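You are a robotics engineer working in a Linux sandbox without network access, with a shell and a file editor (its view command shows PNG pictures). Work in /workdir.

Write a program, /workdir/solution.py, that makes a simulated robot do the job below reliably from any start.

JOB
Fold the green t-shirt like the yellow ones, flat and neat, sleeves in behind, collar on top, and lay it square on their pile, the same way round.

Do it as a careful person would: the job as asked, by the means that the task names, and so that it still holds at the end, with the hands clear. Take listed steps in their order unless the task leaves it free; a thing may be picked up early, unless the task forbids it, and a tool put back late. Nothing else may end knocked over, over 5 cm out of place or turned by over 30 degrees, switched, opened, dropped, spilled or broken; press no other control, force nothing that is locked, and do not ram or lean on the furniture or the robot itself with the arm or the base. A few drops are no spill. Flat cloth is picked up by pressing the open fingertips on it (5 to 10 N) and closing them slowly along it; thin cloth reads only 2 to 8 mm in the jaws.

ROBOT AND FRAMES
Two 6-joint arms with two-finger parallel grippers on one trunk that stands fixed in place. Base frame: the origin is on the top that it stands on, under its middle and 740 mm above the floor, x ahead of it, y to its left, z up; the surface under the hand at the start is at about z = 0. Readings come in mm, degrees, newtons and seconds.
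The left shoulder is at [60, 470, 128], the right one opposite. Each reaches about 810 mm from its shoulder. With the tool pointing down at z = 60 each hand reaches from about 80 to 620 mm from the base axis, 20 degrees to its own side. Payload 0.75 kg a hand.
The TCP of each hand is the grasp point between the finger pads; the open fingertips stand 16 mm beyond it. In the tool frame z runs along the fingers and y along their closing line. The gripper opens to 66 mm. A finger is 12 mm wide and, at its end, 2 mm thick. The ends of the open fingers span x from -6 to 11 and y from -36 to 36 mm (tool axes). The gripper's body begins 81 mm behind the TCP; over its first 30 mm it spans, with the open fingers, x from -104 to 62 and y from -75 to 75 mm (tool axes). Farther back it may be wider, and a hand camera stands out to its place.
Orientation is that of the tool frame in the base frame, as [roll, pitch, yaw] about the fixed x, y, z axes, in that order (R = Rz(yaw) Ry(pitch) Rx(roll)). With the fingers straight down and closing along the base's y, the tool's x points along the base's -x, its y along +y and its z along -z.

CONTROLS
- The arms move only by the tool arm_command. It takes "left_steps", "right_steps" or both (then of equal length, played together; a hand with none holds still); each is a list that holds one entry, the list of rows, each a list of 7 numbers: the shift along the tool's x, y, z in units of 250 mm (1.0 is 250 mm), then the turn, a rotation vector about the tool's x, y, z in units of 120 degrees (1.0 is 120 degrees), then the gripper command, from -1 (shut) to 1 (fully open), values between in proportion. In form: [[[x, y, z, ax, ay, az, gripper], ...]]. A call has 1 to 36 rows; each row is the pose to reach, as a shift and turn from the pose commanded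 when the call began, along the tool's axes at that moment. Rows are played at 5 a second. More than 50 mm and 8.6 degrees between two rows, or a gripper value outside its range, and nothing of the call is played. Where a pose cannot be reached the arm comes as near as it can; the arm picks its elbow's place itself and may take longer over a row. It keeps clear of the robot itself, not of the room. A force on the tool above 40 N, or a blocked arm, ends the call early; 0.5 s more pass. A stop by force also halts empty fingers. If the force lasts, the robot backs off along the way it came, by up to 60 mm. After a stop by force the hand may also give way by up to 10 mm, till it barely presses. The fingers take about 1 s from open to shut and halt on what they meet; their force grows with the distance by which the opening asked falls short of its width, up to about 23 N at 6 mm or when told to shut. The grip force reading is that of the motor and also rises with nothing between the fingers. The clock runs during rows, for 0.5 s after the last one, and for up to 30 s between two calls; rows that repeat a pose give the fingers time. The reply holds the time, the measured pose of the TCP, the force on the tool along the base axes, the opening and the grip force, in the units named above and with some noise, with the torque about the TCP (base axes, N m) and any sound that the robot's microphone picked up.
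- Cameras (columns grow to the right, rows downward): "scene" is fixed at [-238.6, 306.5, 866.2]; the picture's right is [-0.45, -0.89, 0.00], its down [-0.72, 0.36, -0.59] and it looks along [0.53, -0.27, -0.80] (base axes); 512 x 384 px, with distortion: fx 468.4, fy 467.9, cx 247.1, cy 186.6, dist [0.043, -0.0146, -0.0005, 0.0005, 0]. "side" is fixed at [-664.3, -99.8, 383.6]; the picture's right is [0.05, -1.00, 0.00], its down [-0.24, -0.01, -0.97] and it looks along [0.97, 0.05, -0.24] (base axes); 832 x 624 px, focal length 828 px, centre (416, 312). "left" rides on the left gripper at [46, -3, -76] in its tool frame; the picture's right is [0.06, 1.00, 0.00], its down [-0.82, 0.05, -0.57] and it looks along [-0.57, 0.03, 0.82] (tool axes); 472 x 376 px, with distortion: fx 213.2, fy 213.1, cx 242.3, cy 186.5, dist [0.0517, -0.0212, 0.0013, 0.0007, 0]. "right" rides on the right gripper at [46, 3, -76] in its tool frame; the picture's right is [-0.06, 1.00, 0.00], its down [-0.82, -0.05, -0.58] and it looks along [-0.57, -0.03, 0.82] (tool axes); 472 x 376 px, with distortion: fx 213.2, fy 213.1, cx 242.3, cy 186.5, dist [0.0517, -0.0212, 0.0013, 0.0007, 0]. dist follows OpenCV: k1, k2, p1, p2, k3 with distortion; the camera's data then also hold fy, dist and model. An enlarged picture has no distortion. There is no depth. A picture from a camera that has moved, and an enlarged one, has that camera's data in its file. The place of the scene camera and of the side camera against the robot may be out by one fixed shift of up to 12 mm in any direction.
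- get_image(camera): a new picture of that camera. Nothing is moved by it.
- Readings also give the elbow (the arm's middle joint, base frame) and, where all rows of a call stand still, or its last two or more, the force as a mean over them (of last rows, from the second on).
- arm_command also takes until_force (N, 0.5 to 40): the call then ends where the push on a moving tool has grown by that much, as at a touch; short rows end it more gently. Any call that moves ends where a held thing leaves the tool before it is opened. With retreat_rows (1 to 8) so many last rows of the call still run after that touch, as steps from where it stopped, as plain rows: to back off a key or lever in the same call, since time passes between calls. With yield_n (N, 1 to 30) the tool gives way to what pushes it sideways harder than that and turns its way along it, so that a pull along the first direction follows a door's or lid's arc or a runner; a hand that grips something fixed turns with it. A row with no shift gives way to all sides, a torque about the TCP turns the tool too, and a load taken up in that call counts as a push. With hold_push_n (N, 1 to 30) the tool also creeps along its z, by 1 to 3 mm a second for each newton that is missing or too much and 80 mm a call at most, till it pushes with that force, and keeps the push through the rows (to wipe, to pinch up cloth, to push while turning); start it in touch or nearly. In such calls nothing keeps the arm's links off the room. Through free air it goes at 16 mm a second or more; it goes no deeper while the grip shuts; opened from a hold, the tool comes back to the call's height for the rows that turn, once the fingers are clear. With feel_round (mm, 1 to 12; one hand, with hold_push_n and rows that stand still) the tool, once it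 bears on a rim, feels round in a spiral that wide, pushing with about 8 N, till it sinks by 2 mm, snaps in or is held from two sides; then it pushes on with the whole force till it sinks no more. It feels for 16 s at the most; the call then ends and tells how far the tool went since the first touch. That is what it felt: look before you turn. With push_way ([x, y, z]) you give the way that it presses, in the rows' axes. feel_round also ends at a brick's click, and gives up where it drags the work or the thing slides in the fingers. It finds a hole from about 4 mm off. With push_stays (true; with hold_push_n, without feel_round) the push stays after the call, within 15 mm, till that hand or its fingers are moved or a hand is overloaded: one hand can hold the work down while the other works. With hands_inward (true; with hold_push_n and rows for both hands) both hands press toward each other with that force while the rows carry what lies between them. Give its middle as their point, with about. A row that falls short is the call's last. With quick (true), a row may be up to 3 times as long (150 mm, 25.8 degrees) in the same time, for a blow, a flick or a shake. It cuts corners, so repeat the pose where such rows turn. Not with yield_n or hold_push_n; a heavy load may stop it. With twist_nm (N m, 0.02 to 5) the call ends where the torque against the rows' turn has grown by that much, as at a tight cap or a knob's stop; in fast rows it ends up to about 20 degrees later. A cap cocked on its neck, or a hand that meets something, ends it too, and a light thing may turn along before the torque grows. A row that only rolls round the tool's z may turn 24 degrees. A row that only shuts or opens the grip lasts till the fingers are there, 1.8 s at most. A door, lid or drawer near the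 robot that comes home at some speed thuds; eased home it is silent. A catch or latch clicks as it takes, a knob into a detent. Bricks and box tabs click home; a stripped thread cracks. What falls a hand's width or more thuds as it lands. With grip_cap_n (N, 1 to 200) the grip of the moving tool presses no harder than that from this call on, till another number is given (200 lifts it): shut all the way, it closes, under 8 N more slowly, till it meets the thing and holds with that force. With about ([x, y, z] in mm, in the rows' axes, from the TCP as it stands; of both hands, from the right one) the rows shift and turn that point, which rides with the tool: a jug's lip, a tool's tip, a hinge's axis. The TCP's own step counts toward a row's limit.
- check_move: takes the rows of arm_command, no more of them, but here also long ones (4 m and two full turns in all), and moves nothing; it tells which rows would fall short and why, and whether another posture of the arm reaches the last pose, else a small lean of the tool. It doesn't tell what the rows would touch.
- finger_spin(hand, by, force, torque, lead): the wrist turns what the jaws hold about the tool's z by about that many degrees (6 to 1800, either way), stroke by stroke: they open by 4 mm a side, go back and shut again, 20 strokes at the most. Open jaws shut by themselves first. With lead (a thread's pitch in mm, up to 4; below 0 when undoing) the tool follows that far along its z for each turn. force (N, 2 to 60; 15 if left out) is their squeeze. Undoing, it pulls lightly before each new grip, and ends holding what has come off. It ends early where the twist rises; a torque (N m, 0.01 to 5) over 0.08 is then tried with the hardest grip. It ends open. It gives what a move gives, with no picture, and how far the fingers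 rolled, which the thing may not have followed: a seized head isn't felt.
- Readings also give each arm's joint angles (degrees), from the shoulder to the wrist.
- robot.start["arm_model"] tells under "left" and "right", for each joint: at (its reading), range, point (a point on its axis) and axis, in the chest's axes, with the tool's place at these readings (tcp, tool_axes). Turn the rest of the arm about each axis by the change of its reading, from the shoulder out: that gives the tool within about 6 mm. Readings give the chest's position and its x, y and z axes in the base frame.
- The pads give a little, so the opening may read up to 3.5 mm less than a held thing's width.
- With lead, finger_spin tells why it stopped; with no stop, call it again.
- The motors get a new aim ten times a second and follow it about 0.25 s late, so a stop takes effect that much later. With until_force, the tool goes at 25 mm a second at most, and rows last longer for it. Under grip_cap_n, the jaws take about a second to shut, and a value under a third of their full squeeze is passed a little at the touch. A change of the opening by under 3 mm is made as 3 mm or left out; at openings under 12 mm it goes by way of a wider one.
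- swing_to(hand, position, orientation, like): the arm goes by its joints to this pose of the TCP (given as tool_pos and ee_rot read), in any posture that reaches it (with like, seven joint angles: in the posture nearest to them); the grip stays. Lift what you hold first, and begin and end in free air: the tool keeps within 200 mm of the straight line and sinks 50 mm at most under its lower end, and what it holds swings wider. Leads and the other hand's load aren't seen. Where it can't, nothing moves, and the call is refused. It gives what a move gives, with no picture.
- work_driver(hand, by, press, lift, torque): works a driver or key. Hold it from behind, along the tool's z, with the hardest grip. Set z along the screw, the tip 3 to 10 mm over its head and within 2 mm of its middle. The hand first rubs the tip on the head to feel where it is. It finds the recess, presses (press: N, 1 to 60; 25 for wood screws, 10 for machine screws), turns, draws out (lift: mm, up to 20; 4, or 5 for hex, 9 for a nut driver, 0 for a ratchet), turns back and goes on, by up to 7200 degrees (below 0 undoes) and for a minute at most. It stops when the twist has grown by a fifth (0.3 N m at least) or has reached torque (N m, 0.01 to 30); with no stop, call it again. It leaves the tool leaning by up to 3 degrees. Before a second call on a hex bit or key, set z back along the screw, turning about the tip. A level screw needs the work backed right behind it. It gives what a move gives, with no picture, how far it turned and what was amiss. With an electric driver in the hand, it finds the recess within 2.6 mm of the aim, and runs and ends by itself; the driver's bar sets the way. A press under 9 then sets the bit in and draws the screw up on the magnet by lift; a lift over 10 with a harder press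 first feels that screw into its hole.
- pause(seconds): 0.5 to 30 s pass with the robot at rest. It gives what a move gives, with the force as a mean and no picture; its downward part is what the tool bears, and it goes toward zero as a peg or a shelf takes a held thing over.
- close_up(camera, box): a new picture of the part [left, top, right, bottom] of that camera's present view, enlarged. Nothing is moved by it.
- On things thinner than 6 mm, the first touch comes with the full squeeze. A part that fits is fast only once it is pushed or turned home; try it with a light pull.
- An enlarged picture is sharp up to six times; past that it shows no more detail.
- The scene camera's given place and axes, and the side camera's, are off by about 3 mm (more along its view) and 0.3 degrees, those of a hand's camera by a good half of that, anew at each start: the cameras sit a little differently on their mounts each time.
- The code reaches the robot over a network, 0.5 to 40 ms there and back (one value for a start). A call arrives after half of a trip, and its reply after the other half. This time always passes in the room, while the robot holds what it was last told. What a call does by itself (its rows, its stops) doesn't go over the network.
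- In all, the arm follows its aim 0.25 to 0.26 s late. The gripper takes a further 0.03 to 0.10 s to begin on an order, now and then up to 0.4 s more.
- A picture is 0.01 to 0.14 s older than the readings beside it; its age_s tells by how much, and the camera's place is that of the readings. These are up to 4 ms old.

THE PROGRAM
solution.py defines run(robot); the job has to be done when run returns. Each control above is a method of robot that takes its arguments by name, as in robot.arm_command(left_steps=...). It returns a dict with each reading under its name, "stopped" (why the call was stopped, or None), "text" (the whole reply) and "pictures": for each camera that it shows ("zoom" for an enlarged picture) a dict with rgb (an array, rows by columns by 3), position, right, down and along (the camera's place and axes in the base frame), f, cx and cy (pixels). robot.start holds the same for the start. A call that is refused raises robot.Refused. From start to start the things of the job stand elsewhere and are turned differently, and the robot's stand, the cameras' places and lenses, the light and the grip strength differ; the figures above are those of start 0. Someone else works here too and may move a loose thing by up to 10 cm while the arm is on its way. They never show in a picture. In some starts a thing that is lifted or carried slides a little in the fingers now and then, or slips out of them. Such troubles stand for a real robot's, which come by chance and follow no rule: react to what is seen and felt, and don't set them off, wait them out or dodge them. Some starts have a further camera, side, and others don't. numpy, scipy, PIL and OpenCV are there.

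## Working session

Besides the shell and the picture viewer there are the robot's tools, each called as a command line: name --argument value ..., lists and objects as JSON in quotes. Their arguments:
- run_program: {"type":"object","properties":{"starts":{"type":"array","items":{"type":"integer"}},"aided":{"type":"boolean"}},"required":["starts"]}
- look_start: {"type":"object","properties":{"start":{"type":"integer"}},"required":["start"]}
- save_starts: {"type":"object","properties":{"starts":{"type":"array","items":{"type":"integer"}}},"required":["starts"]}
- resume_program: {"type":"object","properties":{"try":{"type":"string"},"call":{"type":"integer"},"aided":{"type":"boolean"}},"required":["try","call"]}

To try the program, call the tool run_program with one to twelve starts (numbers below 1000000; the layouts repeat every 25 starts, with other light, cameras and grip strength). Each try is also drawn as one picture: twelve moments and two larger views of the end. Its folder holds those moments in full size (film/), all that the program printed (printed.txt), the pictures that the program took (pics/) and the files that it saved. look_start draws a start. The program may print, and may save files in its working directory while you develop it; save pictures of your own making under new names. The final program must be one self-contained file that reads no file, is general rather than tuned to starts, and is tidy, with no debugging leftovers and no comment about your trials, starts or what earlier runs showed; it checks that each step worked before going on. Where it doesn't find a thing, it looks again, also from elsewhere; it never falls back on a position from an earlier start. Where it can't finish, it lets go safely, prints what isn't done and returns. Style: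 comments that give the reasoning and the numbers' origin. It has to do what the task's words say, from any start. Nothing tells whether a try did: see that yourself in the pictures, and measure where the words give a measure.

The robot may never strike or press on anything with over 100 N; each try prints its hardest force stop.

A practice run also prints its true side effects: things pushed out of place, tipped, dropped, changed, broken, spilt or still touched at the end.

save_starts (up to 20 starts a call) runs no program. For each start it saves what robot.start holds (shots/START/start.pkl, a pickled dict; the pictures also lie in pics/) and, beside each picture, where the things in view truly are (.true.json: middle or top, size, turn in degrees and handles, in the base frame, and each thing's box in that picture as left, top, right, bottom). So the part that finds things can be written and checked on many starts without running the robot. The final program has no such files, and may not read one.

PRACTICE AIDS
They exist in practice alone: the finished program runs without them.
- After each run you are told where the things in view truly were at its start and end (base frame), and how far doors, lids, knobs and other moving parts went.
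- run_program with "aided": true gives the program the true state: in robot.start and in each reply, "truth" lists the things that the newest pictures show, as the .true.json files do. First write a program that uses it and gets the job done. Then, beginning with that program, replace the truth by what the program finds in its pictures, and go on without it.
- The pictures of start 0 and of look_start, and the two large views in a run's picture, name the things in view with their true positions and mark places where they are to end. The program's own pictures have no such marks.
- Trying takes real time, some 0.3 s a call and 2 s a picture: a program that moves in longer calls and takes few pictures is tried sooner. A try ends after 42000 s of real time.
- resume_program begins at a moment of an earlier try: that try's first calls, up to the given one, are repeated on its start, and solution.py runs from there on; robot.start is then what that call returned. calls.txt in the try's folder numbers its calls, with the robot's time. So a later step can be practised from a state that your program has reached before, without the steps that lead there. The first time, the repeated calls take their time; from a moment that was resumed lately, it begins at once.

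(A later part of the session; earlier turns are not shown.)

```bash
cd /workdir && cat src/i_job.py
```

```text
# ------------------------------------------------------------------- the job
# This cloth is limp: whatever lies outside the line between the two hands flops over, and a fold
# that hangs free swings open. So each hold lays open what the next one needs (one corner, two far
# corners, the sleeves, the hem), and once the sides are in, no long loose end leaves the table.
HIGH = 545.        # the shirt hangs free from any of its points
STRETCH = 12.      # friction keeps two hands about this much closer than they are told to be
DIAGONAL = norm(SLEEVE - HEM * MIRROR) - 2 * INSET + STRETCH
ROUND = 6.         # length that the round of a fold takes up
WAD = 10.          # cloth between the fingertips and the crest of the fold that they hold
STRIP, PACKET = 10., 20.    # heights of the edges, with the sides in and once folded in half
TUCK = 118.        # a flap of the strip that is short enough to hang without swinging open
BEND = 25.         # length that the round of a fold across the whole strip takes up
GAP = 35.          # the hem ends this far short of the collar's tips, well under the shoulders
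PLEAT = 18.        # what the jaws gather on each side of their middle
TURNING = 1.69
TAPER = 10.
TAUT = 20.
LIFT = 60.
CLOSING, EDGE_IN, WIDE, TILT = 0., 22., OPEN, 20.


class Folder(Skills):
    """The steps of the job. Each ends in a state that it has checked, or raises Setback."""

    def take_corner(self, avoid):
        """Pinch the corner that sticks out farthest, but none of those to avoid; gives the hand that has it."""
        # Seen from aside, a bulge of a heap seems to stick out beyond it: look from above.
        middle = spots(largest(green_mask(self.views))).mean(0)
        self.views += self.look_at(L if middle[1] > 0 else R, middle)
        mask = largest(green_mask(self.views))
        outline, middle = outline_of(mask), spots(mask).mean(0)
        within = {h: self.room.access(h, outline) > -15 for h in HANDS}
        out = norm(outline - middle) * (within[L] | within[R])
        for point in avoid:
            out[norm(outline - point) < 150] *= .1
        while out.any():
            hand, corner = L if within[L][out.argmax()] else R, outline[out.argmax()]
            with contextlib.suppress(Blocked):
                self.rest(OTHER[hand])
                self.pinch({hand: corner_toward(heading(corner - middle), corner, 35)})
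                return hand
            out[norm(outline - corner) < 50] = 0
        raise Setback('the shirt is out of reach')

    def hoist(self, hand, xy):
        """Let the shirt hang from one hand above this point."""
        tip = self.arms.pose[hand].tip
        self.guide({hand: at(tip, 130)}, {hand: np.maximum(tip, (170, -np.inf, 330))}, {hand: at(xy, HIGH)}, step=48)

    def swap_hands(self, neck):
        """Give a sleeve to the other hand by way of the table: laid out anew, the shirt shows its other face."""
        self.pinch({R: corner_toward(neck.turn - 75, neck.world(SLEEVE * MIRROR), 110)})
        lie = self.room.place(np.array([(-260, -120), (20, -60), (20, 60), (-260, 120)]),
                              [(h, (0, 0), REACH - 40) for h in HANDS] + [(R, (-150, 0), 590)], range(45, 136, 15))
        self.hoist(R, lie.world((-150, 0)))
        self.guide({R: at(lie.world((-150, 0)), 150)}, {R: at(lie.origin, 15)}, step=35)
        self.release(R)
        self.survey()
        self.pinch({L: corner_toward(lie.turn, lie.origin, 60)})
        return L

    def trail(self, hand):
        """Let the shirt hang from one hand, then draw its lowest end out on the table."""
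        lie = self.room.place(np.array([(-40, -70), (220, -70), (220, 70), (-40, 70)]),
                              [(hand, (0, 0), 590), (OTHER[hand], (0, 0), REACH), (hand, (330, 0), REACH)],
                              SIDE[hand] * np.arange(90, 151, 15))
        self.hoist(hand, lie.world((-20, 0)))
        self.guide({hand: at(lie.world((330, 0)), 260)}, step=35)
        return lie

    def take_far_corners(self, hand):
        """From a hold with one hand to two far-apart corners in both.

        Wherever a shirt is held, a corner hangs lowest; from a corner, it is an opposite one.
        """
        for _ in range(3):
            lie = self.trail(hand)
            self.survey()
            # To the scene camera, the part that still hangs would seem to lie beyond the lowest end.
            self.views = [view for view in self.views if view.camera in HANDS]
            self.pinch({OTHER[hand]: corner_toward(lie.turn + 180, lie.origin, 260)})
            # A dragged cloth that rises to a hand is longer than its span by 0.7 of that rise.
            held = self.arms.pose[hand].tip
            if norm((held - self.arms.pose[OTHER[hand]].tip)[:2]) + .7 * held[2] > DIAGONAL - 60:
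                return
            self.guide({hand: at(held, 60)})
            self.release(hand)
            self.rest(hand)
            hand = OTHER[hand]
        raise Setback('no two corners of the shirt were found')

    def lay(self, span, start, end, depth, outline, visits, headings):
        """Let the shirt hang that deep between the hands, and lay it down as they go from start to end.

        These count along the frame of outline (its left half) and visits; see Room.place.
        """
        starts, ends = ({h: np.array([a, SIDE[h] * span / 2]) for h in HANDS} for a in (start, end))
        visits = visits + [(h, ends[h], LONG_REACH) for h in HANDS]
        lie = self.room.place(np.vstack([outline, other_side(np.array(outline))]), visits, headings, starts)
        self.carry({h: at(lie.world(starts[h]), depth + 45) for h in HANDS})
        self.guide({h: at(lie.world(ends[h]), 15) for h in HANDS}, step=35)
        self.release(*HANDS)
        return lie

    def lay_doubled(self):
        """Laid down by two far corners, the shirt lies doubled, with its shoulders or its hem open."""
        visits = [(h, (-250, -15 * SIDE[h]), REACH) for h in HANDS] + [(L, (-150, 230), REACH), (L, (-290, 142), REACH)]
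        self.lay(DIAGONAL, -405, 0, 340, [(10, 250), (-230, 170), (-330, 130)], visits, range(-30, 31, 5))

    def lay_by_sleeves(self, neck):
        """From the sleeves' tips the body hangs smooth, so the hem comes to lie open."""
        self.pinch({h: corner_toward(neck.turn - 75 * SIDE[h], neck.world(SLEEVE * (1, -SIDE[h])), 110) for h in HANDS})
        self.lay_doubled()

    def lay_flat(self, point, drag):
        """Lay the shirt down with the collar away; the hands hold this point of it and its mirror image."""
        span = np.clip(norm(self.arms.pose[L].tip - self.arms.pose[R].tip), 2 * point[1] - 10, 2 * point[1] + 15)
        depth = max(point[0], COLLAR_TIP[0] - point[0]) + 7
        visits = [(R, (385, -98), REACH), (L, (INSET, -93), REACH), (L, SHOULDER_HOLD, REACH + 60)]
        visits += [(h, HEM_HOLD * (1, SIDE[h]), REACH + 50) for h in HANDS]
        # The free part of the table runs aslant, from beside the post to beyond the pile.
        return self.lay(span + TAUT, point[0] + np.sign(drag) * depth + drag, point[0], depth,
                        [(435, 60), (385, 170), (250, 190), (-20, 160)], visits, range(-50, -4, 5))

    def lay_by_hem(self, hem):
        self.pinch({h: corner_toward(hem.turn + 135 * SIDE[h], hem.world(HEM * (1, SIDE[h])), 50, 1.4 * INSET)
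                    for h in HANDS})
        return self.lay_flat(HEM_HOLD, 30)

    def lay_by_shoulders(self, neck):
        self.pinch({h: neck.finder(SHOULDER_HOLD * (1, SIDE[h])) for h in HANDS})
        return self.lay_flat(SHOULDER_HOLD, -65)

    def find_ends(self, laid):
        """The matches of the hem and of the shoulders, or None for an end that does not lie open."""
        self.survey()
        mask = green_mask(self.views)
        hem = recognise(mask, [HEM_RIM], laid.turn if laid else 0)
        if not laid:
            return hem, recognise(mask, [SLEEVE_RIM, other_side(SLEEVE_RIM)], 180)
        neck = Match(mask, NECK_RIM, laid)
        return hem, neck if neck.miss < FITS else None

    def find_collar(self, lie, height):
        """How far left of lie's axis the neckline is, or None if it does not show even from close by."""
        patch = np.array([at(lie.world((a, b)), height) for a in (320, 435) for b in (-85, 85)])
        hand = max(HANDS, key=lambda h: self.room.access(h, patch.mean(0)[None, :2])[0])
        views = list({view.camera: view for view in self.views if view.camera in HANDS}.values())
        for closer in (False, True):
            if closer:
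                views = self.look_at(hand, patch.mean(0), 300)
            seen = [neckline(zoom, lie, height) for view in views for zoom in self.enlarged(view, patch)]
            plainness, offset = max(seen, default=(0, None))
            if plainness > PLAIN:
                return offset
        return None

    def shake_out(self, hand):
        """Begin anew from a hold with one hand. Gives the points that the next such hold is to avoid."""
        self.take_far_corners(hand)
        self.lay_doubled()
        # The same two corners would give the same result: every other time, begin elsewhere.
        self.starts += 1
        return [] if self.starts % 2 else [self.arms.pose[h].tip[:2] for h in HANDS]

    def spread(self):
        """Lay the shirt down by one end after the other, till it lies flat on its back."""
        done, laid, avoid = [], None, []
        for _ in range(14):
            hem, neck = self.find_ends(laid)
            flat = laid and hem and neck and norm(hem.world(NAPE) - neck.world(NAPE)) < 45
            if flat and self.find_collar(neck, CLOTH) is not None:
                return hem, neck
            try:
                if laid and neck and not flat and 'shoulders' not in done and not (hem and hem.miss < neck.miss):
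                    done.append('shoulders')
                    laid = self.lay_by_shoulders(neck)
                elif hem and not flat and done.count('hem') < 2:
                    done.append('hem')
                    laid = self.lay_by_hem(hem)
                elif neck and not laid and not done:
                    done.append('sleeves')
                    self.lay_by_sleeves(neck)
                else:
                    done, laid = [], None
                    avoid = self.shake_out(self.swap_hands(neck) if flat else self.take_corner(avoid))
            except Setback as setback:
                print(f'Setback: {setback}')
                self.let_go()
                laid = None
        raise Setback('the shirt would not lie flat on its back')

    def find_strip(self, turn, height):
        self.survey()
        self.views += self.look_at(L, spots(green_mask(self.views, height)).mean(0), 380)
        return Strip(green_mask(self.views, height), turn)

    def fold_sides(self, hem, neck):
        """Fold both sides in behind, in one move.

        Lifted by the line of its right fold, the shirt hangs with that side behind it. The left side
        is laid down first; then the hands turn back and lay the middle on top of it.
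        """
        half = HALF or (self.room.pile.width + ROUND) / 2
        # The hem is folded a little narrower, for it has to vanish under the shoulders.
        held = {R: below_shoulder(half + ROUND / 2), L: np.array([INSET, half + ROUND / 2 - TAPER])}
        self.pinch({R: neck.finder(held[R] * MIRROR), L: hem.finder(held[L] * MIRROR)})
        ends = {R: held[R][0] + STRETCH / 2, L: held[L][0] - STRETCH / 2}
        path = [(-1.43 * half, 375), (2.15 * half, TURNING * half), (.75 * half, TURNING * half - 5),
                (-.15 * half, 55), (WAD - half, 14)]
        visits = [(h, (ends[h], path[n][0]), LONG_REACH + 30) for h in HANDS for n in (1, -1)]
        visits += [(h, (a, SIDE[h] * 75), REACH) for h in HANDS for a in (TUCK, 2 * TUCK + 20)]
        lie = self.room.place(np.array([(-10, 130), (-10, -100), (200, -100), (SLEEVE[0], -150), (430, -100), (430, 130)]),
                              visits, range(-80, -9, 5), {h: np.array([ends[h], path[0][0]]) for h in HANDS})
        stations = [{h: at(lie.world((ends[h], b)), z - 1.6 * TAPER * (h == L and 100 < z < 200)) for h in HANDS}
                    for b, z in path]
        self.carry(stations[0])
        self.guide(stations[1], step=32)
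        self.guide(*stations[2:], step=28)
        self.release(*HANDS)
        strip = self.find_strip(lie.turn, STRIP)
        demand(abs(strip.width - 2 * half) < 20 and strip.stray < 18, 'the sides did not fold in straight')
        offset = self.find_collar(Lie(strip.world((strip.length - COLLAR_TIP[0], 0)), strip.turn), STRIP)
        demand(offset is not None and abs(offset) < 20, 'the collar is not in the middle')
        return strip

    def take_edges(self, strip, a, height, inset=18., closing=90., jaws=2 * PLEAT, tilt=0.):
        """Pinch both edges of the strip at a; gives a function for the hands' stations along a lie."""
        self.pinch({h: strip.finder(a, SIDE[h], inset, closing) for h in HANDS}, jaws, height, tilt)
        across = {h: strip.own(self.arms.tip(h)[:2])[1] + SIDE[h] * STRETCH / 3 for h in HANDS}
        return lambda lie, a, z: {h: at(lie.world((a, across[h])), z) for h in HANDS}

    def tuck_hem(self, strip):
        """Turn the end of the hem under: lift the strip a little way above it, and lay it back down."""
        over = self.take_edges(strip, TUCK, STRIP)
        self.guide(over(strip, 2 * TUCK + 5, TUCK + 5), step=25)
        self.guide(over(strip, 2 * TUCK - 55, TUCK - 35), over(strip, TUCK - 5, 18), step=22)
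        self.release(*HANDS)
        tucked = self.find_strip(strip.turn, STRIP + 5)
        demand(abs(strip.length - tucked.length - TUCK) < 35, 'the hem did not turn under')
        return tucked

    def fold_in_half(self, strip):
        """Fold the lower half in behind; hem and shoulders stay on the table throughout.

        With the hem turned under, the upper layer is drawn along over it. The fold rolls ahead like
        a track, until the shoulders lie on the hem.
        """
        tucked = self.tuck_hem(strip)
        hem = strip.length - tucked.length - BEND
        held = hem + 32
        over = self.take_edges(tucked, held, STRIP)
        end = hem + GAP - (tucked.length - held - PLEAT)
        self.guide(over(tucked, held - 65, LIFT), over(tucked, end + LIFT / 2, LIFT), step=22)
        self.guide(over(tucked, end, 28), step=15)
        self.release(*HANDS)
        packet = self.find_strip(tucked.turn, PACKET)
        pile = self.room.pile
        demand(abs(packet.length - pile.length) < 22 and abs(packet.width - pile.width) < 22 and packet.stray < 15,
               'the halves do not lie on each other')
        packet.hem = strip.length - packet.length - BEND
        return packet

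    def look_at_pile(self):
        """Views of the pile from above, and from the scene camera."""
        pile = self.room.pile
        views = [view for end in (-1, 1)
                 for view in self.look_at(R, pile.middle + end * 50 * unit(azimuth(R, pile.middle)), 400)]
        self.rest(R)
        return views + self.pictures('scene')

    def stack(self, packet):
        """Lift the packet by its open end, so that it hangs as a closed loop, and lay it on the pile."""
        pile = self.room.pile = Pile(self.look_at_pile(), self.room.pile)    # it may have been moved
        self.room.update([])
        held = np.clip(packet.hem - 22, packet.length - 80, packet.length - 45)
        over = self.take_edges(packet, held, PACKET, EDGE_IN, CLOSING, WIDE, TILT)
        hanging = held - 15 * (CLOSING > 0)
        # The fold is at a = 0 of this frame when the packet lies in the middle of the pile.
        goal = Lie(pile.middle + (4 - packet.length / 2) * unit(pile.heading), pile.heading)
        self.guide(over(packet, 20, hanging), over(packet, 10, pile.top + hanging + 30), step=28)
        self.carry(over(goal, 40, pile.top + hanging + 30))
        # The mast can keep the left arm from the pile's near end.
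        for start in range(-20, 50, 10):
            with contextlib.suppress(Blocked):
                self.guide(over(goal, start, pile.top + hanging + 15), over(goal, held - 8, pile.top + 50),
                           over(goal, held - 4, pile.top + PACKET - 2), step=24)
                return self.release(*HANDS)
        raise Blocked('the pile is out of reach')

    def inspect(self):
        self.survey()
        self.views += self.look_at_pile()

    def let_go(self):
        """Put whatever is held down on the free table, and take the hands away."""
        arms = self.arms
        shut = [h for h in HANDS if arms.pose[h].opening == 0]
        lifted = [h for h in shut if arms.holds(h) and arms.pose[h].tip[2] > 110]
        with contextlib.suppress(Setback):
            if len(lifted) == 2:
                self.guide({h: at(arms.pose[h].tip, 80) for h in HANDS})
                lifted = []
        with contextlib.suppress(Setback):
            self.release(*(h for h in shut if h not in lifted[:1]))
        with contextlib.suppress(Setback):
            self.rest(*self.free_hands())
        for hand in lifted[:1]:
            with contextlib.suppress(Setback):
                spot = self.room.place(np.array([(-150, -150), (150, -150), (150, 150), (-150, 150)]),
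                                       [(h, (0, 0), 580) for h in HANDS], [0]).origin
                self.guide({hand: at(spot, 400)}, {hand: at(spot, 70)})
            with contextlib.suppress(Setback):
                self.release(hand)
                self.rest(hand)


def run(robot):
    folder = Folder(robot)
    folder.get_bearings()
    for attempt in range(ATTEMPTS):
        try:
            folder.stack(folder.fold_in_half(folder.fold_sides(*folder.spread())))
            folder.inspect()
            return
        except Setback as setback:
            print(f'Setback: {setback}')
            folder.let_go()


ATTEMPTS = 3
HALF = 0
```

```bash
cd /workdir && cat dev/hooks.py tools/result.py tools/build.py; ls tools; ls runs
```

```text
# ---- development hooks
import pickle, time, os, re, functools
np.set_printoptions(precision=0, suppress=True, linewidth=250)
LOG = open('log.txt', 'w'); T0 = time.time(); DEV = {'robot': None, 'n': 0, 'truth': None, 'depth': 0, 'folder': None}
_m = re.search(r'start(\d+)', os.getcwd()); START = int(_m.group(1)) if _m else 0
def log(*a): print(*a, file=LOG, flush=True)
def now(): return DEV['folder'].arms.reading['time'] if DEV['folder'] else 0
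def note_truth(r):
    for t in r.get('truth') or []:
        if 'green' in t['name']: DEV['truth'] = t
        elif 'yellow' in t['name'] and t['centre'][2] > 25: DEV['pile'] = t
def tstr():
    t = DEV['truth']
    return '' if not t else f"corners {np.round(t['own_corners']).astype(int).tolist()} neck {np.round(t['neck']).astype(int).tolist()} open {t.get('lies_open')} top {t.get('top_z')}"
class Spy:
    def __init__(s, robot): s.r = robot; s.start = robot.start; s.Refused = robot.Refused; s.calls = 0
    def arm_command(s, **k):
        if time.time() - T0 > CAP: raise TimeUp
        k.update(EXTRA); t = time.time(); r = s.r.arm_command(**k); s.calls += 1
        A = DEV['folder'].arms; MOVES.append(dict(cmd=dict(A.commanded), steps=k, reading={q: v for q, v in r.items() if q not in ('pictures', 'truth')}, stack=list(STACK))); pickle.dump(MOVES, open('moves.pkl', 'wb'))
        n = len(next(v for q, v in k.items() if q.endswith('steps'))[0])
        log('  ' * DEV['depth'] + f"#{s.calls} t={r['time']:.1f} rows {n} real {time.time() - t:.0f}", *(f"{h[0]} {np.round(r[h + '_tool_pos'])} w {r[h + '_gripper_width']} g {r[h + '_grip_force']} Fz {r[h + '_ft_force'][2]:.0f}" for h in HANDS if h + '_steps' in k), r['stopped'] or '')
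        s.last = k; return r
    def get_image(s, camera):
        r = s.r.get_image(camera=camera); s.calls += 1; note_truth(r); return r
    def close_up(s, **k):
        s.calls += 1; return s.r.close_up(**k)
EXTRA = {}; CAP = 8000; MOVES = []; SIDE_CAM = None
class TimeUp(Exception): pass
def dump(tag, **k):
    f = DEV['folder']; DEV['n'] += 1
    pickle.dump(dict(tag=tag, t=now(), truth=DEV['truth'], pile=DEV.get('pile'), views=[dict(vars(v)) for v in f.views], **k), open(f"d{DEV['n']:03d}_{tag}.pkl", 'wb'))
def snap(tag):
    f = DEV['folder']; DEV['n'] += 1
    ims = [f.robot.get_image(camera=c)['pictures'][c]['rgb'] for c in ('scene', 'side') if c in f.robot.start['pictures'] or SIDE_CAM]
    ims = [cv2.resize(i, (i.shape[1] * 624 // i.shape[0], 624)) for i in ims]
    cv2.imwrite(f"s{DEV['n']:03d}_{tag}.jpg", np.hstack(ims)[..., ::-1]); log('  ' * DEV['depth'] + f"SNAP {DEV['n']} {tag}", tstr())
STACK = []
def plain(v):
    if isinstance(v, Lie): return ('lie', v.origin, v.turn, getattr(v, 'rim', None), {k: getattr(v, k) for k in ('length', 'width', 'stray', 'miss') if hasattr(v, k)})
    if isinstance(v, (tuple, list)): return [plain(x) for x in v]
    if isinstance(v, np.ndarray) and v.size > 12: return v
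    return v
def brief(v):
    if isinstance(v, Strip): return f'Strip({np.round(v.origin)},{v.turn:.1f},L{v.length:.0f} W{v.width:.0f} stray{v.stray:.0f})'
    if isinstance(v, Lie): return f'Lie({np.round(v.origin)},{v.turn:.1f},m{getattr(v, "miss", 0):.1f})'
    if isinstance(v, Pose): return f'P({np.round(v.tip)},y{v.yaw:.0f},l{np.round(v.lean)})'
    if isinstance(v, dict): return '{' + ','.join(f'{k}:{brief(x)}' for k, x in v.items()) + '}'
    if isinstance(v, (tuple, list)): return '(' + ','.join(brief(x) for x in v) + ')'
    if isinstance(v, np.ndarray): return str(np.round(v)) if v.size <= 12 else f'area {v.sum() * CELL ** 2:.0f}' if v.dtype == bool else f'abs50/90/max {np.percentile(abs(v), (50, 90, 100))}'
    if isinstance(v, (float, np.floating)): return f'{v:.1f}'
    return 'fn' if callable(v) else type(v).__name__ if isinstance(v, View) else str(v)
STAGES = {'take_far_corners', 'lay_doubled', 'lay_by_hem', 'fold_sides', 'fold_in_half', 'fold_onto_pile', 'stack', 'inspect'}
def save_state(name, args):
    f = DEV['folder']; A = f.arms
    if not hasattr(f, 'robot'): return
    room = dict(vars(f.room)); room['pile'] = dict(vars(f.room.pile))
    pickle.dump(dict(stage=name, t=now(), args=plain(args), errors=f.errors, room=room, views=[dict(vars(v)) for v in f.views], commanded=A.commanded, offsets=A.offsets,
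                     pose={h: vars(p) for h, p in A.pose.items()}, reading={k: v for k, v in A.reading.items() if k != 'pictures'}), open(f'state{f.robot.calls:03d}_{name}.pkl', 'wb'))
def trace(cls, name, dumps=False):
    fn = getattr(cls, name)
    @functools.wraps(fn)
    def wrapped(self, *a, **k):
        if isinstance(self, Skills): DEV['folder'] = self
        if name in STAGES: save_state(name, a)
        log('  ' * DEV['depth'] + f'> {name}', brief(a), f't={now():.0f} real={time.time() - T0:.0f}'); DEV['depth'] += 1; STACK.append(name); out = None
        try:
            out = fn(self, *a, **k); return out
        except Setback as e:
            if not getattr(e, 'seen', 0): e.seen = 1; log('  ' * DEV['depth'] + 'SETBACK', e)
            raise
        finally:
            DEV['depth'] -= 1; STACK.pop()
            if out is not None: log('  ' * DEV['depth'] + f'< {name}', brief(out))
            if dumps: dump(name, out=plain(out), args=[plain(x) for x in a if isinstance(x, (Lie, np.ndarray))], poses={h: vars(p) for h, p in DEV['folder'].arms.pose.items()})
    setattr(cls, name, wrapped)
for _n, _f in list(vars(Folder).items()):
    if callable(_f) and not _n.startswith('_'): trace(Folder, _n, _n in ('find_ends', 'find_strip', 'find_half', 'inspect'))
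for _n in ('get_bearings', 'pinch', 'nip', 'release', 'guide', 'carry'): trace(Skills, _n, _n in ('get_bearings', 'pinch'))
_move = Arms.move
def _snapping_move(self, *legs, **k):
    try: return _move(self, *legs, **k)
    finally:
        if STACK and STACK[-1] in SNAP_IN or STACK and STACK[-1] == 'nip' and any(self.pose[h].opening == 0 and h in legs[-1] for h in HANDS) and 'step' in legs[-1]: snap([s for s in STACK if s not in ('guide', 'lay', 'pinch', 'lay_flat', 'hoist', 'take_edges')][-1]); log('  ' * DEV['depth'] + 'POSES', brief(self.pose), 'TIPS', *(np.round(self.tip(h)) for h in HANDS))
Arms.move = _snapping_move
SNAP_IN = {'guide', 'release'}
_run = run
def run(robot):
    note_truth(robot.start); variant()
    try: _run(Spy(robot))
    except TimeUp: log('TIME UP')
    snap('end'); f = DEV['folder']; log('PILE', vars(f.room.pile), DEV.get('pile')); log('END', now(), time.time() - T0, DEV['truth'])
def variant(): pass

def unplain(v):
    if isinstance(v, tuple) and v and v[0] == 'lie':
        m = Match.__new__(Match) if v[3] is not None else Strip.__new__(Strip) if 'length' in v[4] else Lie.__new__(Lie)
        vars(m).update(origin=v[1], turn=v[2], rim=v[3], **v[4]); return m
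    return [unplain(x) for x in v] if isinstance(v, list) else v
def restore(robot, path):
    s = pickle.load(open(path, 'rb')); make = lambda cls, d: (lambda o: (vars(o).update(d), o)[1])(cls.__new__(cls))
    room = make(Room, {**s['room'], 'pile': make(Pile, s['room']['pile'])})
    arms = make(Arms, dict(robot=robot, reading=s['reading'], offsets=s['offsets'], room=room, commanded=s['commanded'], pose={h: Pose(**p) for h, p in s['pose'].items()}))
    DEV['folder'] = make(Folder, dict(robot=robot, arms=arms, errors=s['errors'], room=room, views=[make(View, v) for v in s['views']], starts=0))
    return DEV['folder'], unplain(s['args'])
"""result.py RUN/START:n,...  snapshots (wider crop) + the end seen from above, zoomed"""
import sys,glob,cv2,os,numpy as np
os.environ.setdefault('BOX','(0,1,0,1)')
sys.path.insert(0,'/workdir/tools')
from top import *
def crop(x,h=190):
    q=x.astype(int); g=np.argwhere(cv2.erode(np.uint8((q[...,1]>q[...,2]*1.3+3)&(q[...,1]>q[...,0]*1.18+2)&(q[...,1]<170)),np.ones((5,5),np.uint8)))
    lo,hi=(np.percentile(g,1,axis=0),np.percentile(g,99,axis=0)) if len(g) else (np.array([200,300]),np.array([400,500])); c=(lo+hi)/2; h=int(np.clip((hi-lo).max()/2+35,100,312))
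    y0,x0=int(np.clip(c[0]-h,0,624-2*h)),int(np.clip(c[1]-h,0,832-2*h)); return cv2.convertScaleAbs(cv2.resize(x[y0:y0+2*h,x0:x0+2*h],(480,480),interpolation=cv2.INTER_CUBIC),alpha=1.35)
def above(run):
    fs=sorted(glob.glob(run+'/d*_inspect.pkl'))
    if not fs: return []
    d=pickle.load(open(fs[-1],'rb')); p=d['pile']; views=[v for v in undump(View,d['views']) if v.camera in HANDS]; h=wrap(p['yaw']+90); c=np.array(p['centre'][:2])
    ax=np.arange(168,-168,-.7); grid=plane(ax,ax,60); grid[...,:2]=placed(grid[...,:2],c,h); out=[]
    v=min(views,key=lambda v:norm(v.pos[:2]-c)); im=np.uint8(np.clip(v.sample(grid)[0][...,::-1]*1.3,0,255)).copy()
    for m,col in((0,(0,0,255)),(25,(255,255,255))): cv2.rectangle(im,(int((168-94.5-m)/.7),int((168-114.5-m)/.7)),(int((168+94.5+m)/.7),int((168+114.5+m)/.7)),col,1)
    cv2.putText(im,f"top {d['truth']['top_z']:.0f}",(8,470),0,.7,(255,255,255),2); return [im]
if __name__=='__main__':
    ims=[]
    for a in sys.argv[2:]:
        r,rest=a.split('/'); s,ns=(rest+':').split(':')[:2]; run=glob.glob(f'/workdir/runs/{r}_start{s}*')[0]; part=[]
        for n in filter(None,ns.split(',')):
            f=glob.glob(f'{run}/s{int(n.rstrip("sc")):03d}_*.jpg')[0]; im=cv2.imread(f)
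            for k,x in zip('cs',(im[:,:832],im[:,832:])):
                if x.shape[1] and (n[-1].isdigit() or n[-1]==k): part.append(crop(x)); cv2.putText(part[-1],f.split('/')[-1][1:-4],(8,50),0,.6,(255,255,255),2)
        part+=above(run)
        for z in sorted(glob.glob(run+'/zoom_*.jpg')):
            x=cv2.imread(z); k=480/max(x.shape[:2]); x=cv2.convertScaleAbs(cv2.resize(x,None,fx=k,fy=k,interpolation=cv2.INTER_AREA),alpha=1.3); y=np.zeros((480,480,3),np.uint8); y[:x.shape[0],:x.shape[1]]=x[:480,:480]; part.append(y)
        for x in part: cv2.putText(x,f'{r}/{s}',(8,24),0,.7,(255,255,255),2)
        ims+=part
    cols=int(sys.argv[1]); w=min(1920//cols,480); cv2.imwrite('/workdir/view/sheet.jpg',montage(ims,cols,(w,w)))
"""build.py [dev file]: concatenates src/ (and a dev hook file) into solution.py"""
import sys,glob
s=''.join(open(f).read() for f in sorted(glob.glob('/workdir/src/[a-y]_*.py')))
for f in sys.argv[1:]: s+='\n\n'+open(f).read()
open('/workdir/solution.py','w').write(s)
after.py
ba.py
baskets.py
build.py
cam.py
colours.py
crop.py
dry.py
kin_all.sh
lags.py
lib.py
montage.py
necks.py
nips.py
pick.py
places.py
reach1.py
rec.py
result.py
sfm.py
sheet.py
shots.py
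sim.py
stages.py
story.sh
strips.py
templ.py
top.py
truth.py
002_start1
004_start1
005_start0
005_start1
005_start19
005_start2
005_start5
005_start8
006_start12
006_start14
006_start15
006_start18
006_start19
006_start21
006_start22
006_start23
006_start25
006_start5
006_start8
006_start9
007_start0
008_start10
008_start11
008_start13
008_start16
008_start17
008_start20
008_start24
008_start27
008_start3
008_start4
008_start6
008_start7
009_start100
009_start101
009_start102
009_start103
009_start104
009_start105
009_start106
009_start107
009_start109
009_start115
009_start116
009_start121
010_start100
011_start101
012_start200
012_start201
012_start202
012_start203
012_start206
012_start207
012_start208
012_start209
012_start211
012_start212
012_start214
012_start218
013_start300
013_start301
013_start302
013_start303
013_start304
013_start310
013_start313
013_start314
013_start317
013_start319
013_start322
013_start323
014_start405
014_start406
014_start407
014_start408
014_start409
014_start411
014_start412
014_start415
014_start416
014_start418
014_start420
014_start421
015_start505
015_start506
015_start507
015_start508
015_start509
015_start510
015_start511
015_start512
015_start513
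015_start514
015_start518
015_start521
016_start600
016_start601
016_start602
016_start603
016_start604
016_start609
016_start613
016_start615
016_start616
016_start617
016_start619
016_start622
017_start609
018_start609
```

```bash
cd /workdir && ls runs/018_start609 runs/017_start609 | head -80; cat runs/018_start609/log.txt | cut -c1-260; python3 tools/result.py 4 018/609:$(ls runs/018_start609/s0*.jpg | sed 's/.*s0*\([0-9]*\)_.*/\1/' | sed -n '4,7p' | paste -sd,)
```

```text
runs/017_start609:
calls.txt
d002_pinch.pkl
d006_find_half.pkl
d008_pinch.pkl
d014_inspect.pkl
film
film.png
log.txt
moves.pkl
pics
printed.txt
s001_nip.jpg
s003_carry.jpg
s004_fold_in_half.jpg
s005_release.jpg
s007_nip.jpg
s009_carry.jpg
s010_fold_onto_pile.jpg
s011_steer.jpg
s012_steer.jpg
s013_release.jpg
s015_end.jpg
solution.py
state125_fold_in_half.pkl
state151_fold_onto_pile.pkl
state180_inspect.pkl
zoom_scene.jpg
zoom_side.jpg

runs/018_start609:
calls.txt
d002_pinch.pkl
d009_inspect.pkl
film
film.png
log.txt
moves.pkl
pics
printed.txt
s001_nip.jpg
s003_fold_onto_pile.jpg
s004_carry.jpg
s005_fold_onto_pile.jpg
s006_steer.jpg
s007_steer.jpg
s008_release.jpg
s010_end.jpg
solution.py
state151_fold_onto_pile.pkl
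state183_inspect.pkl
zoom_scene.jpg
zoom_side.jpg
P {'fold': 206.0, 'drag': 30.0, 'depth': 235.0, 'how': 'mid', 'half': 95.0, 'over': 110.0, 'z_turn': 195.0, 'shift': 0.0, 'press': 1.5, 'far_in': 172.0, 'jaws': 52.0}
> fold_onto_pile (Lie([129. 314.],-60.8,m1.0)) t=187 real=427
  > look_at_pile () t=187 real=427
    #152 t=189.6 rows 8 real 4 r [ 133. -301.  316.] w 66.0 g 0.1 Fz 3 
    #154 t=191.1 rows 5 real 4 r [ 169. -216.  316.] w 66.0 g 0.1 Fz -4 
    #156 t=193.1 rows 7 real 4 r [ 379. -300.  344.] w 66.0 g 0.0 Fz -7 
  < look_at_pile (View,View,View)
PILE NOW {'top': np.float64(35.0), 'heading': -5.856010437011719, 'middle': array([ 162., -239.]), 'length': np.float64(217.85347190880833), 'width': np.float64(181.3957493472638)} {'name': 'folded yellow t-shirt', 'centre': [166.0, -239.0, 31.0], 'size': [189
  > pinch ({left:fn,right:fn},52.0,8.0) t=193 real=442
HELD {False: np.float64(214.0), 'crease': np.float64(200.0)} Lie([129. 314.],-60.8,m1.0)
HELD {False: np.float64(214.0), 'crease': np.float64(200.0), True: np.float64(372.0)} Lie([129. 314.],-60.8,m1.0)
    #158 t=196.9 rows 11 real 7 l [299. 207. 136.] w 64.5 g 0.0 Fz 1 r [420.  -6. 144.] w 66.0 g 0.0 Fz -4 
HELD {False: np.float64(214.0), 'crease': np.float64(200.0), True: np.float64(372.0)} Lie([120. 306.],-59.1,m2.2)
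HELD {False: np.float64(214.0), 'crease': np.float64(200.0), True: np.float64(372.0)} Lie([120. 306.],-59.1,m2.2)
    > nip ({left:P([312. 171.   0.],y-59,l[ 5. -9.]),right:P([393.  36.   0.],y-59,l[-5.  9.])},7.5,16) t=197 real=452
      #161 t=203.7 rows 26 real 18 l [316. 172.  34.] w 52.5 g 0.1 Fz 2 r [400.  29.  28.] w 51.0 g 0.1 Fz -1 
      #162 t=204.9 rows 3 real 21 l [313. 169.  20.] w 52.3 g 0.0 Fz 14 r [400.  29.  21.] w 51.0 g 0.0 Fz 13 
      #163 t=209.1 rows 6 real 107 l [306. 175.  39.] w 6.0 g 19.2 Fz -4 r [394.  31.  48.] w 6.2 g 18.9 Fz -1 
      SNAP 1 nip corners [[419, 24, 14], [195, -92, 2], [120, -40, 1], [461, 130, 4]] neck [355, -33, 8] open 0.47 top 54.0
      POSES {left:P([307. 171.  36.],y-59,l[ 5. -9.]),right:P([389.  38.  37.],y-59,l[-5.  9.])} TIPS [306. 175.  24.] [391.  36.  33.]
  > guide ({left:[307. 171. 170.],right:[389.  38. 170.]}) t=209 real=603
    #166 t=210.6 rows 4 real 40 l [312. 171. 169.] w 6.0 g 19.2 Fz -4 r [391.  29. 160.] w 6.2 g 19.5 Fz 3 
    SNAP 3 fold_onto_pile corners [[403, 22, 115], [258, -39, 2], [163, -30, 5], [391, 112, 31]] neck [384, -5, 74] open 0.31 top 171.0
    POSES {left:P([307. 171. 170.],y-59,l[0. 0.]),right:P([389.  38. 170.],y-59,l[ 2. 30.])} TIPS [308. 173. 155.] [388.  39. 145.]
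HEM GAP 37.81371434485479
  > carry ({left:[  74. -124.  435.],right:[ 243. -141.  435.]}) t=211 real=647
    > guide ({left:[278. 148. 263.],right:[380.  13. 263.]},{left:[216.  76. 369.],right:[347. -33. 369.]},{left:[136. -30. 422.],right:[294. -93. 422.]},{left:[  74. -124.  435.],right:[ 243. -141.  435.]}) t=211 real=647
      #169 t=214.5 rows 15 real 103 l [  75. -116.  431.] w 6.0 g 18.9 Fz -6 r [ 239. -140.  439.] w 6.0 g 18.8 Fz 7 
      SNAP 4 carry corners [[269, -139, 408], [241, -129, 175], [196, -173, 112], [192, -110, 301]] neck [276, -165, 363] open 0.11 top 450.0
      POSES {left:P([  74. -124.  435.],y-7,l[  1. -60.]),right:P([ 243. -141.  435.],y-7,l[15. 26.])} TIPS [  78. -127.  422.] [ 244. -133.  426.]
  > guide ({left:[  71. -151.  395.],right:[ 240. -168.  395.]}) t=214 real=753
    #172 t=215.8 rows 3 real 31 l [  69. -140.  398.] w 6.0 g 18.7 Fz 4 r [ 234. -171.  413.] w 6.0 g 19.0 Fz -3 
    SNAP 5 fold_onto_pile corners [[262, -171, 378], [238, -152, 146], [194, -193, 81], [189, -138, 271]] neck [269, -198, 334] open 0.1 top 421.0
    POSES {left:P([  71. -151.  395.],y-7,l[  1. -60.]),right:P([ 240. -168.  395.],y-7,l[ 8. 13.])} TIPS [  73. -151.  389.] [ 237. -168.  399.]
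  > steer ({left:[  52. -338.  230.],right:[ 221. -355.  230.]}) t=216 real=787
    > guide ({left:[  53. -338.  236.],right:[ 222. -355.  226.]}) t=216 real=787
      #175 t=218.5 rows 10 real 77 l [  47. -324.  219.] w 6.0 g 18.8 Fz -0 r [ 218. -354.  242.] w 6.0 g 18.7 Fz 4 
      SNAP 6 steer corners [[248, -361, 209], [217, -250, 52], [170, -203, 49], [173, -337, 99]] neck [261, -364, 167] open 0.19 top 252.0
      POSES {left:P([  53. -338.  236.],y-7,l[ -1. -90.]),right:P([ 222. -355.  226.],y-7,l[12.  9.])} TIPS [  60. -340.  218.] [ 224. -354.  226.]
OVER 110.0
  > steer ({left:[  56. -299.  203.],right:[ 225. -317.  203.]},{left:[  65. -214.  107.],right:[ 234. -232.  107.]},{left:[  72. -144.   59.],right:[ 241. -161.   59.]}) t=218 real=868
    > guide ({left:[  52. -299.  218.],right:[ 221. -316.  203.]},{left:[  60. -214.  122.],right:[ 230. -231.  107.]},{left:[  68. -144.   74.],right:[ 237. -161.   59.]}) t=218 real=868
      #178 t=221.7 rows 12 real 90 l [  75. -139.   64.] w 6.0 g 18.8 Fz 2 r [ 237. -171.   74.] w 6.0 g 18.7 Fz 0 
      SNAP 7 steer corners [[258, -185, 44], [216, -244, 43], [171, -202, 43], [170, -252, 58]] neck [270, -234, 44] open 0.28 top 103.0
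      POSES {left:P([  68. -144.   74.],y-7,l[-15. -26.]),right:P([ 237. -161.   59.],y-7,l[-0. 15.])} TIPS [  74. -144.   54.] [ 237. -166.   59.]
  > release (left,right) t=222 real=962
    #181 t=223.6 rows 5 real 52 l [  76. -126.   96.] w 29.9 g 0.0 Fz -1 r [ 233. -170.  103.] w 29.9 g 0.0 Fz -5 
    SNAP 8 release corners [[257, -183, 43], [216, -244, 43], [171, -202, 43], [170, -251, 58]] neck [270, -231, 43] open 0.29 top 102.0
    POSES {left:P([  72. -131.  114.],y-7,l[-15. -26.]),right:P([ 234. -163.   99.],y-7,l[-0. 15.])} TIPS [  74. -130.   85.] [ 233. -166.   87.]
> inspect () t=224 real=1017
  #184 t=227.4 rows 16 real 23 l [383. 298. 343.] w 66.0 g 0.0 Fz -6 r [ 377. -300.  346.] w 63.7 g 0.1 Fz -6 
  > look_at_pile () t=227 real=1041
    #185 t=229.6 rows 8 real 6 r [ 133. -298.  315.] w 63.7 g 0.1 Fz 3 
    #187 t=231.1 rows 5 real 3 r [ 170. -215.  315.] w 63.7 g 0.0 Fz -4 
    #189 t=233.2 rows 8 real 4 r [ 379. -300.  344.] w 63.7 g 0.1 Fz -6 
  < look_at_pile (View,View,View)
SNAP 10 end corners [[257, -183, 43], [216, -244, 43], [171, -202, 43], [170, -251, 58]] neck [270, -231, 43] open 0.29 top 102.0
PILE {'top': np.float64(35.0), 'heading': -5.856010437011719, 'middle': array([ 162., -239.]), 'length': np.float64(217.85347190880833), 'width': np.float64(181.3957493472638)} {'name': 'folded yellow t-shirt', 'centre': [166.0, -239.0, 31.0], 'size': [189.0, 
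END 233.2 1063.5585961341858 {'name': 'green t-shirt', 'centre': [150.0, -231.0, 54.0], 'corners': [[255.0, -329.0, 53.0], [263.0, -150.0, 68.0], [63.0, -125.0, 65.0], [53.0, -306.0, 42.0]], 'top_z': 102.0, 'own_corners': [[257.0, -183.0, 43.0], [216.0, -244.0
```

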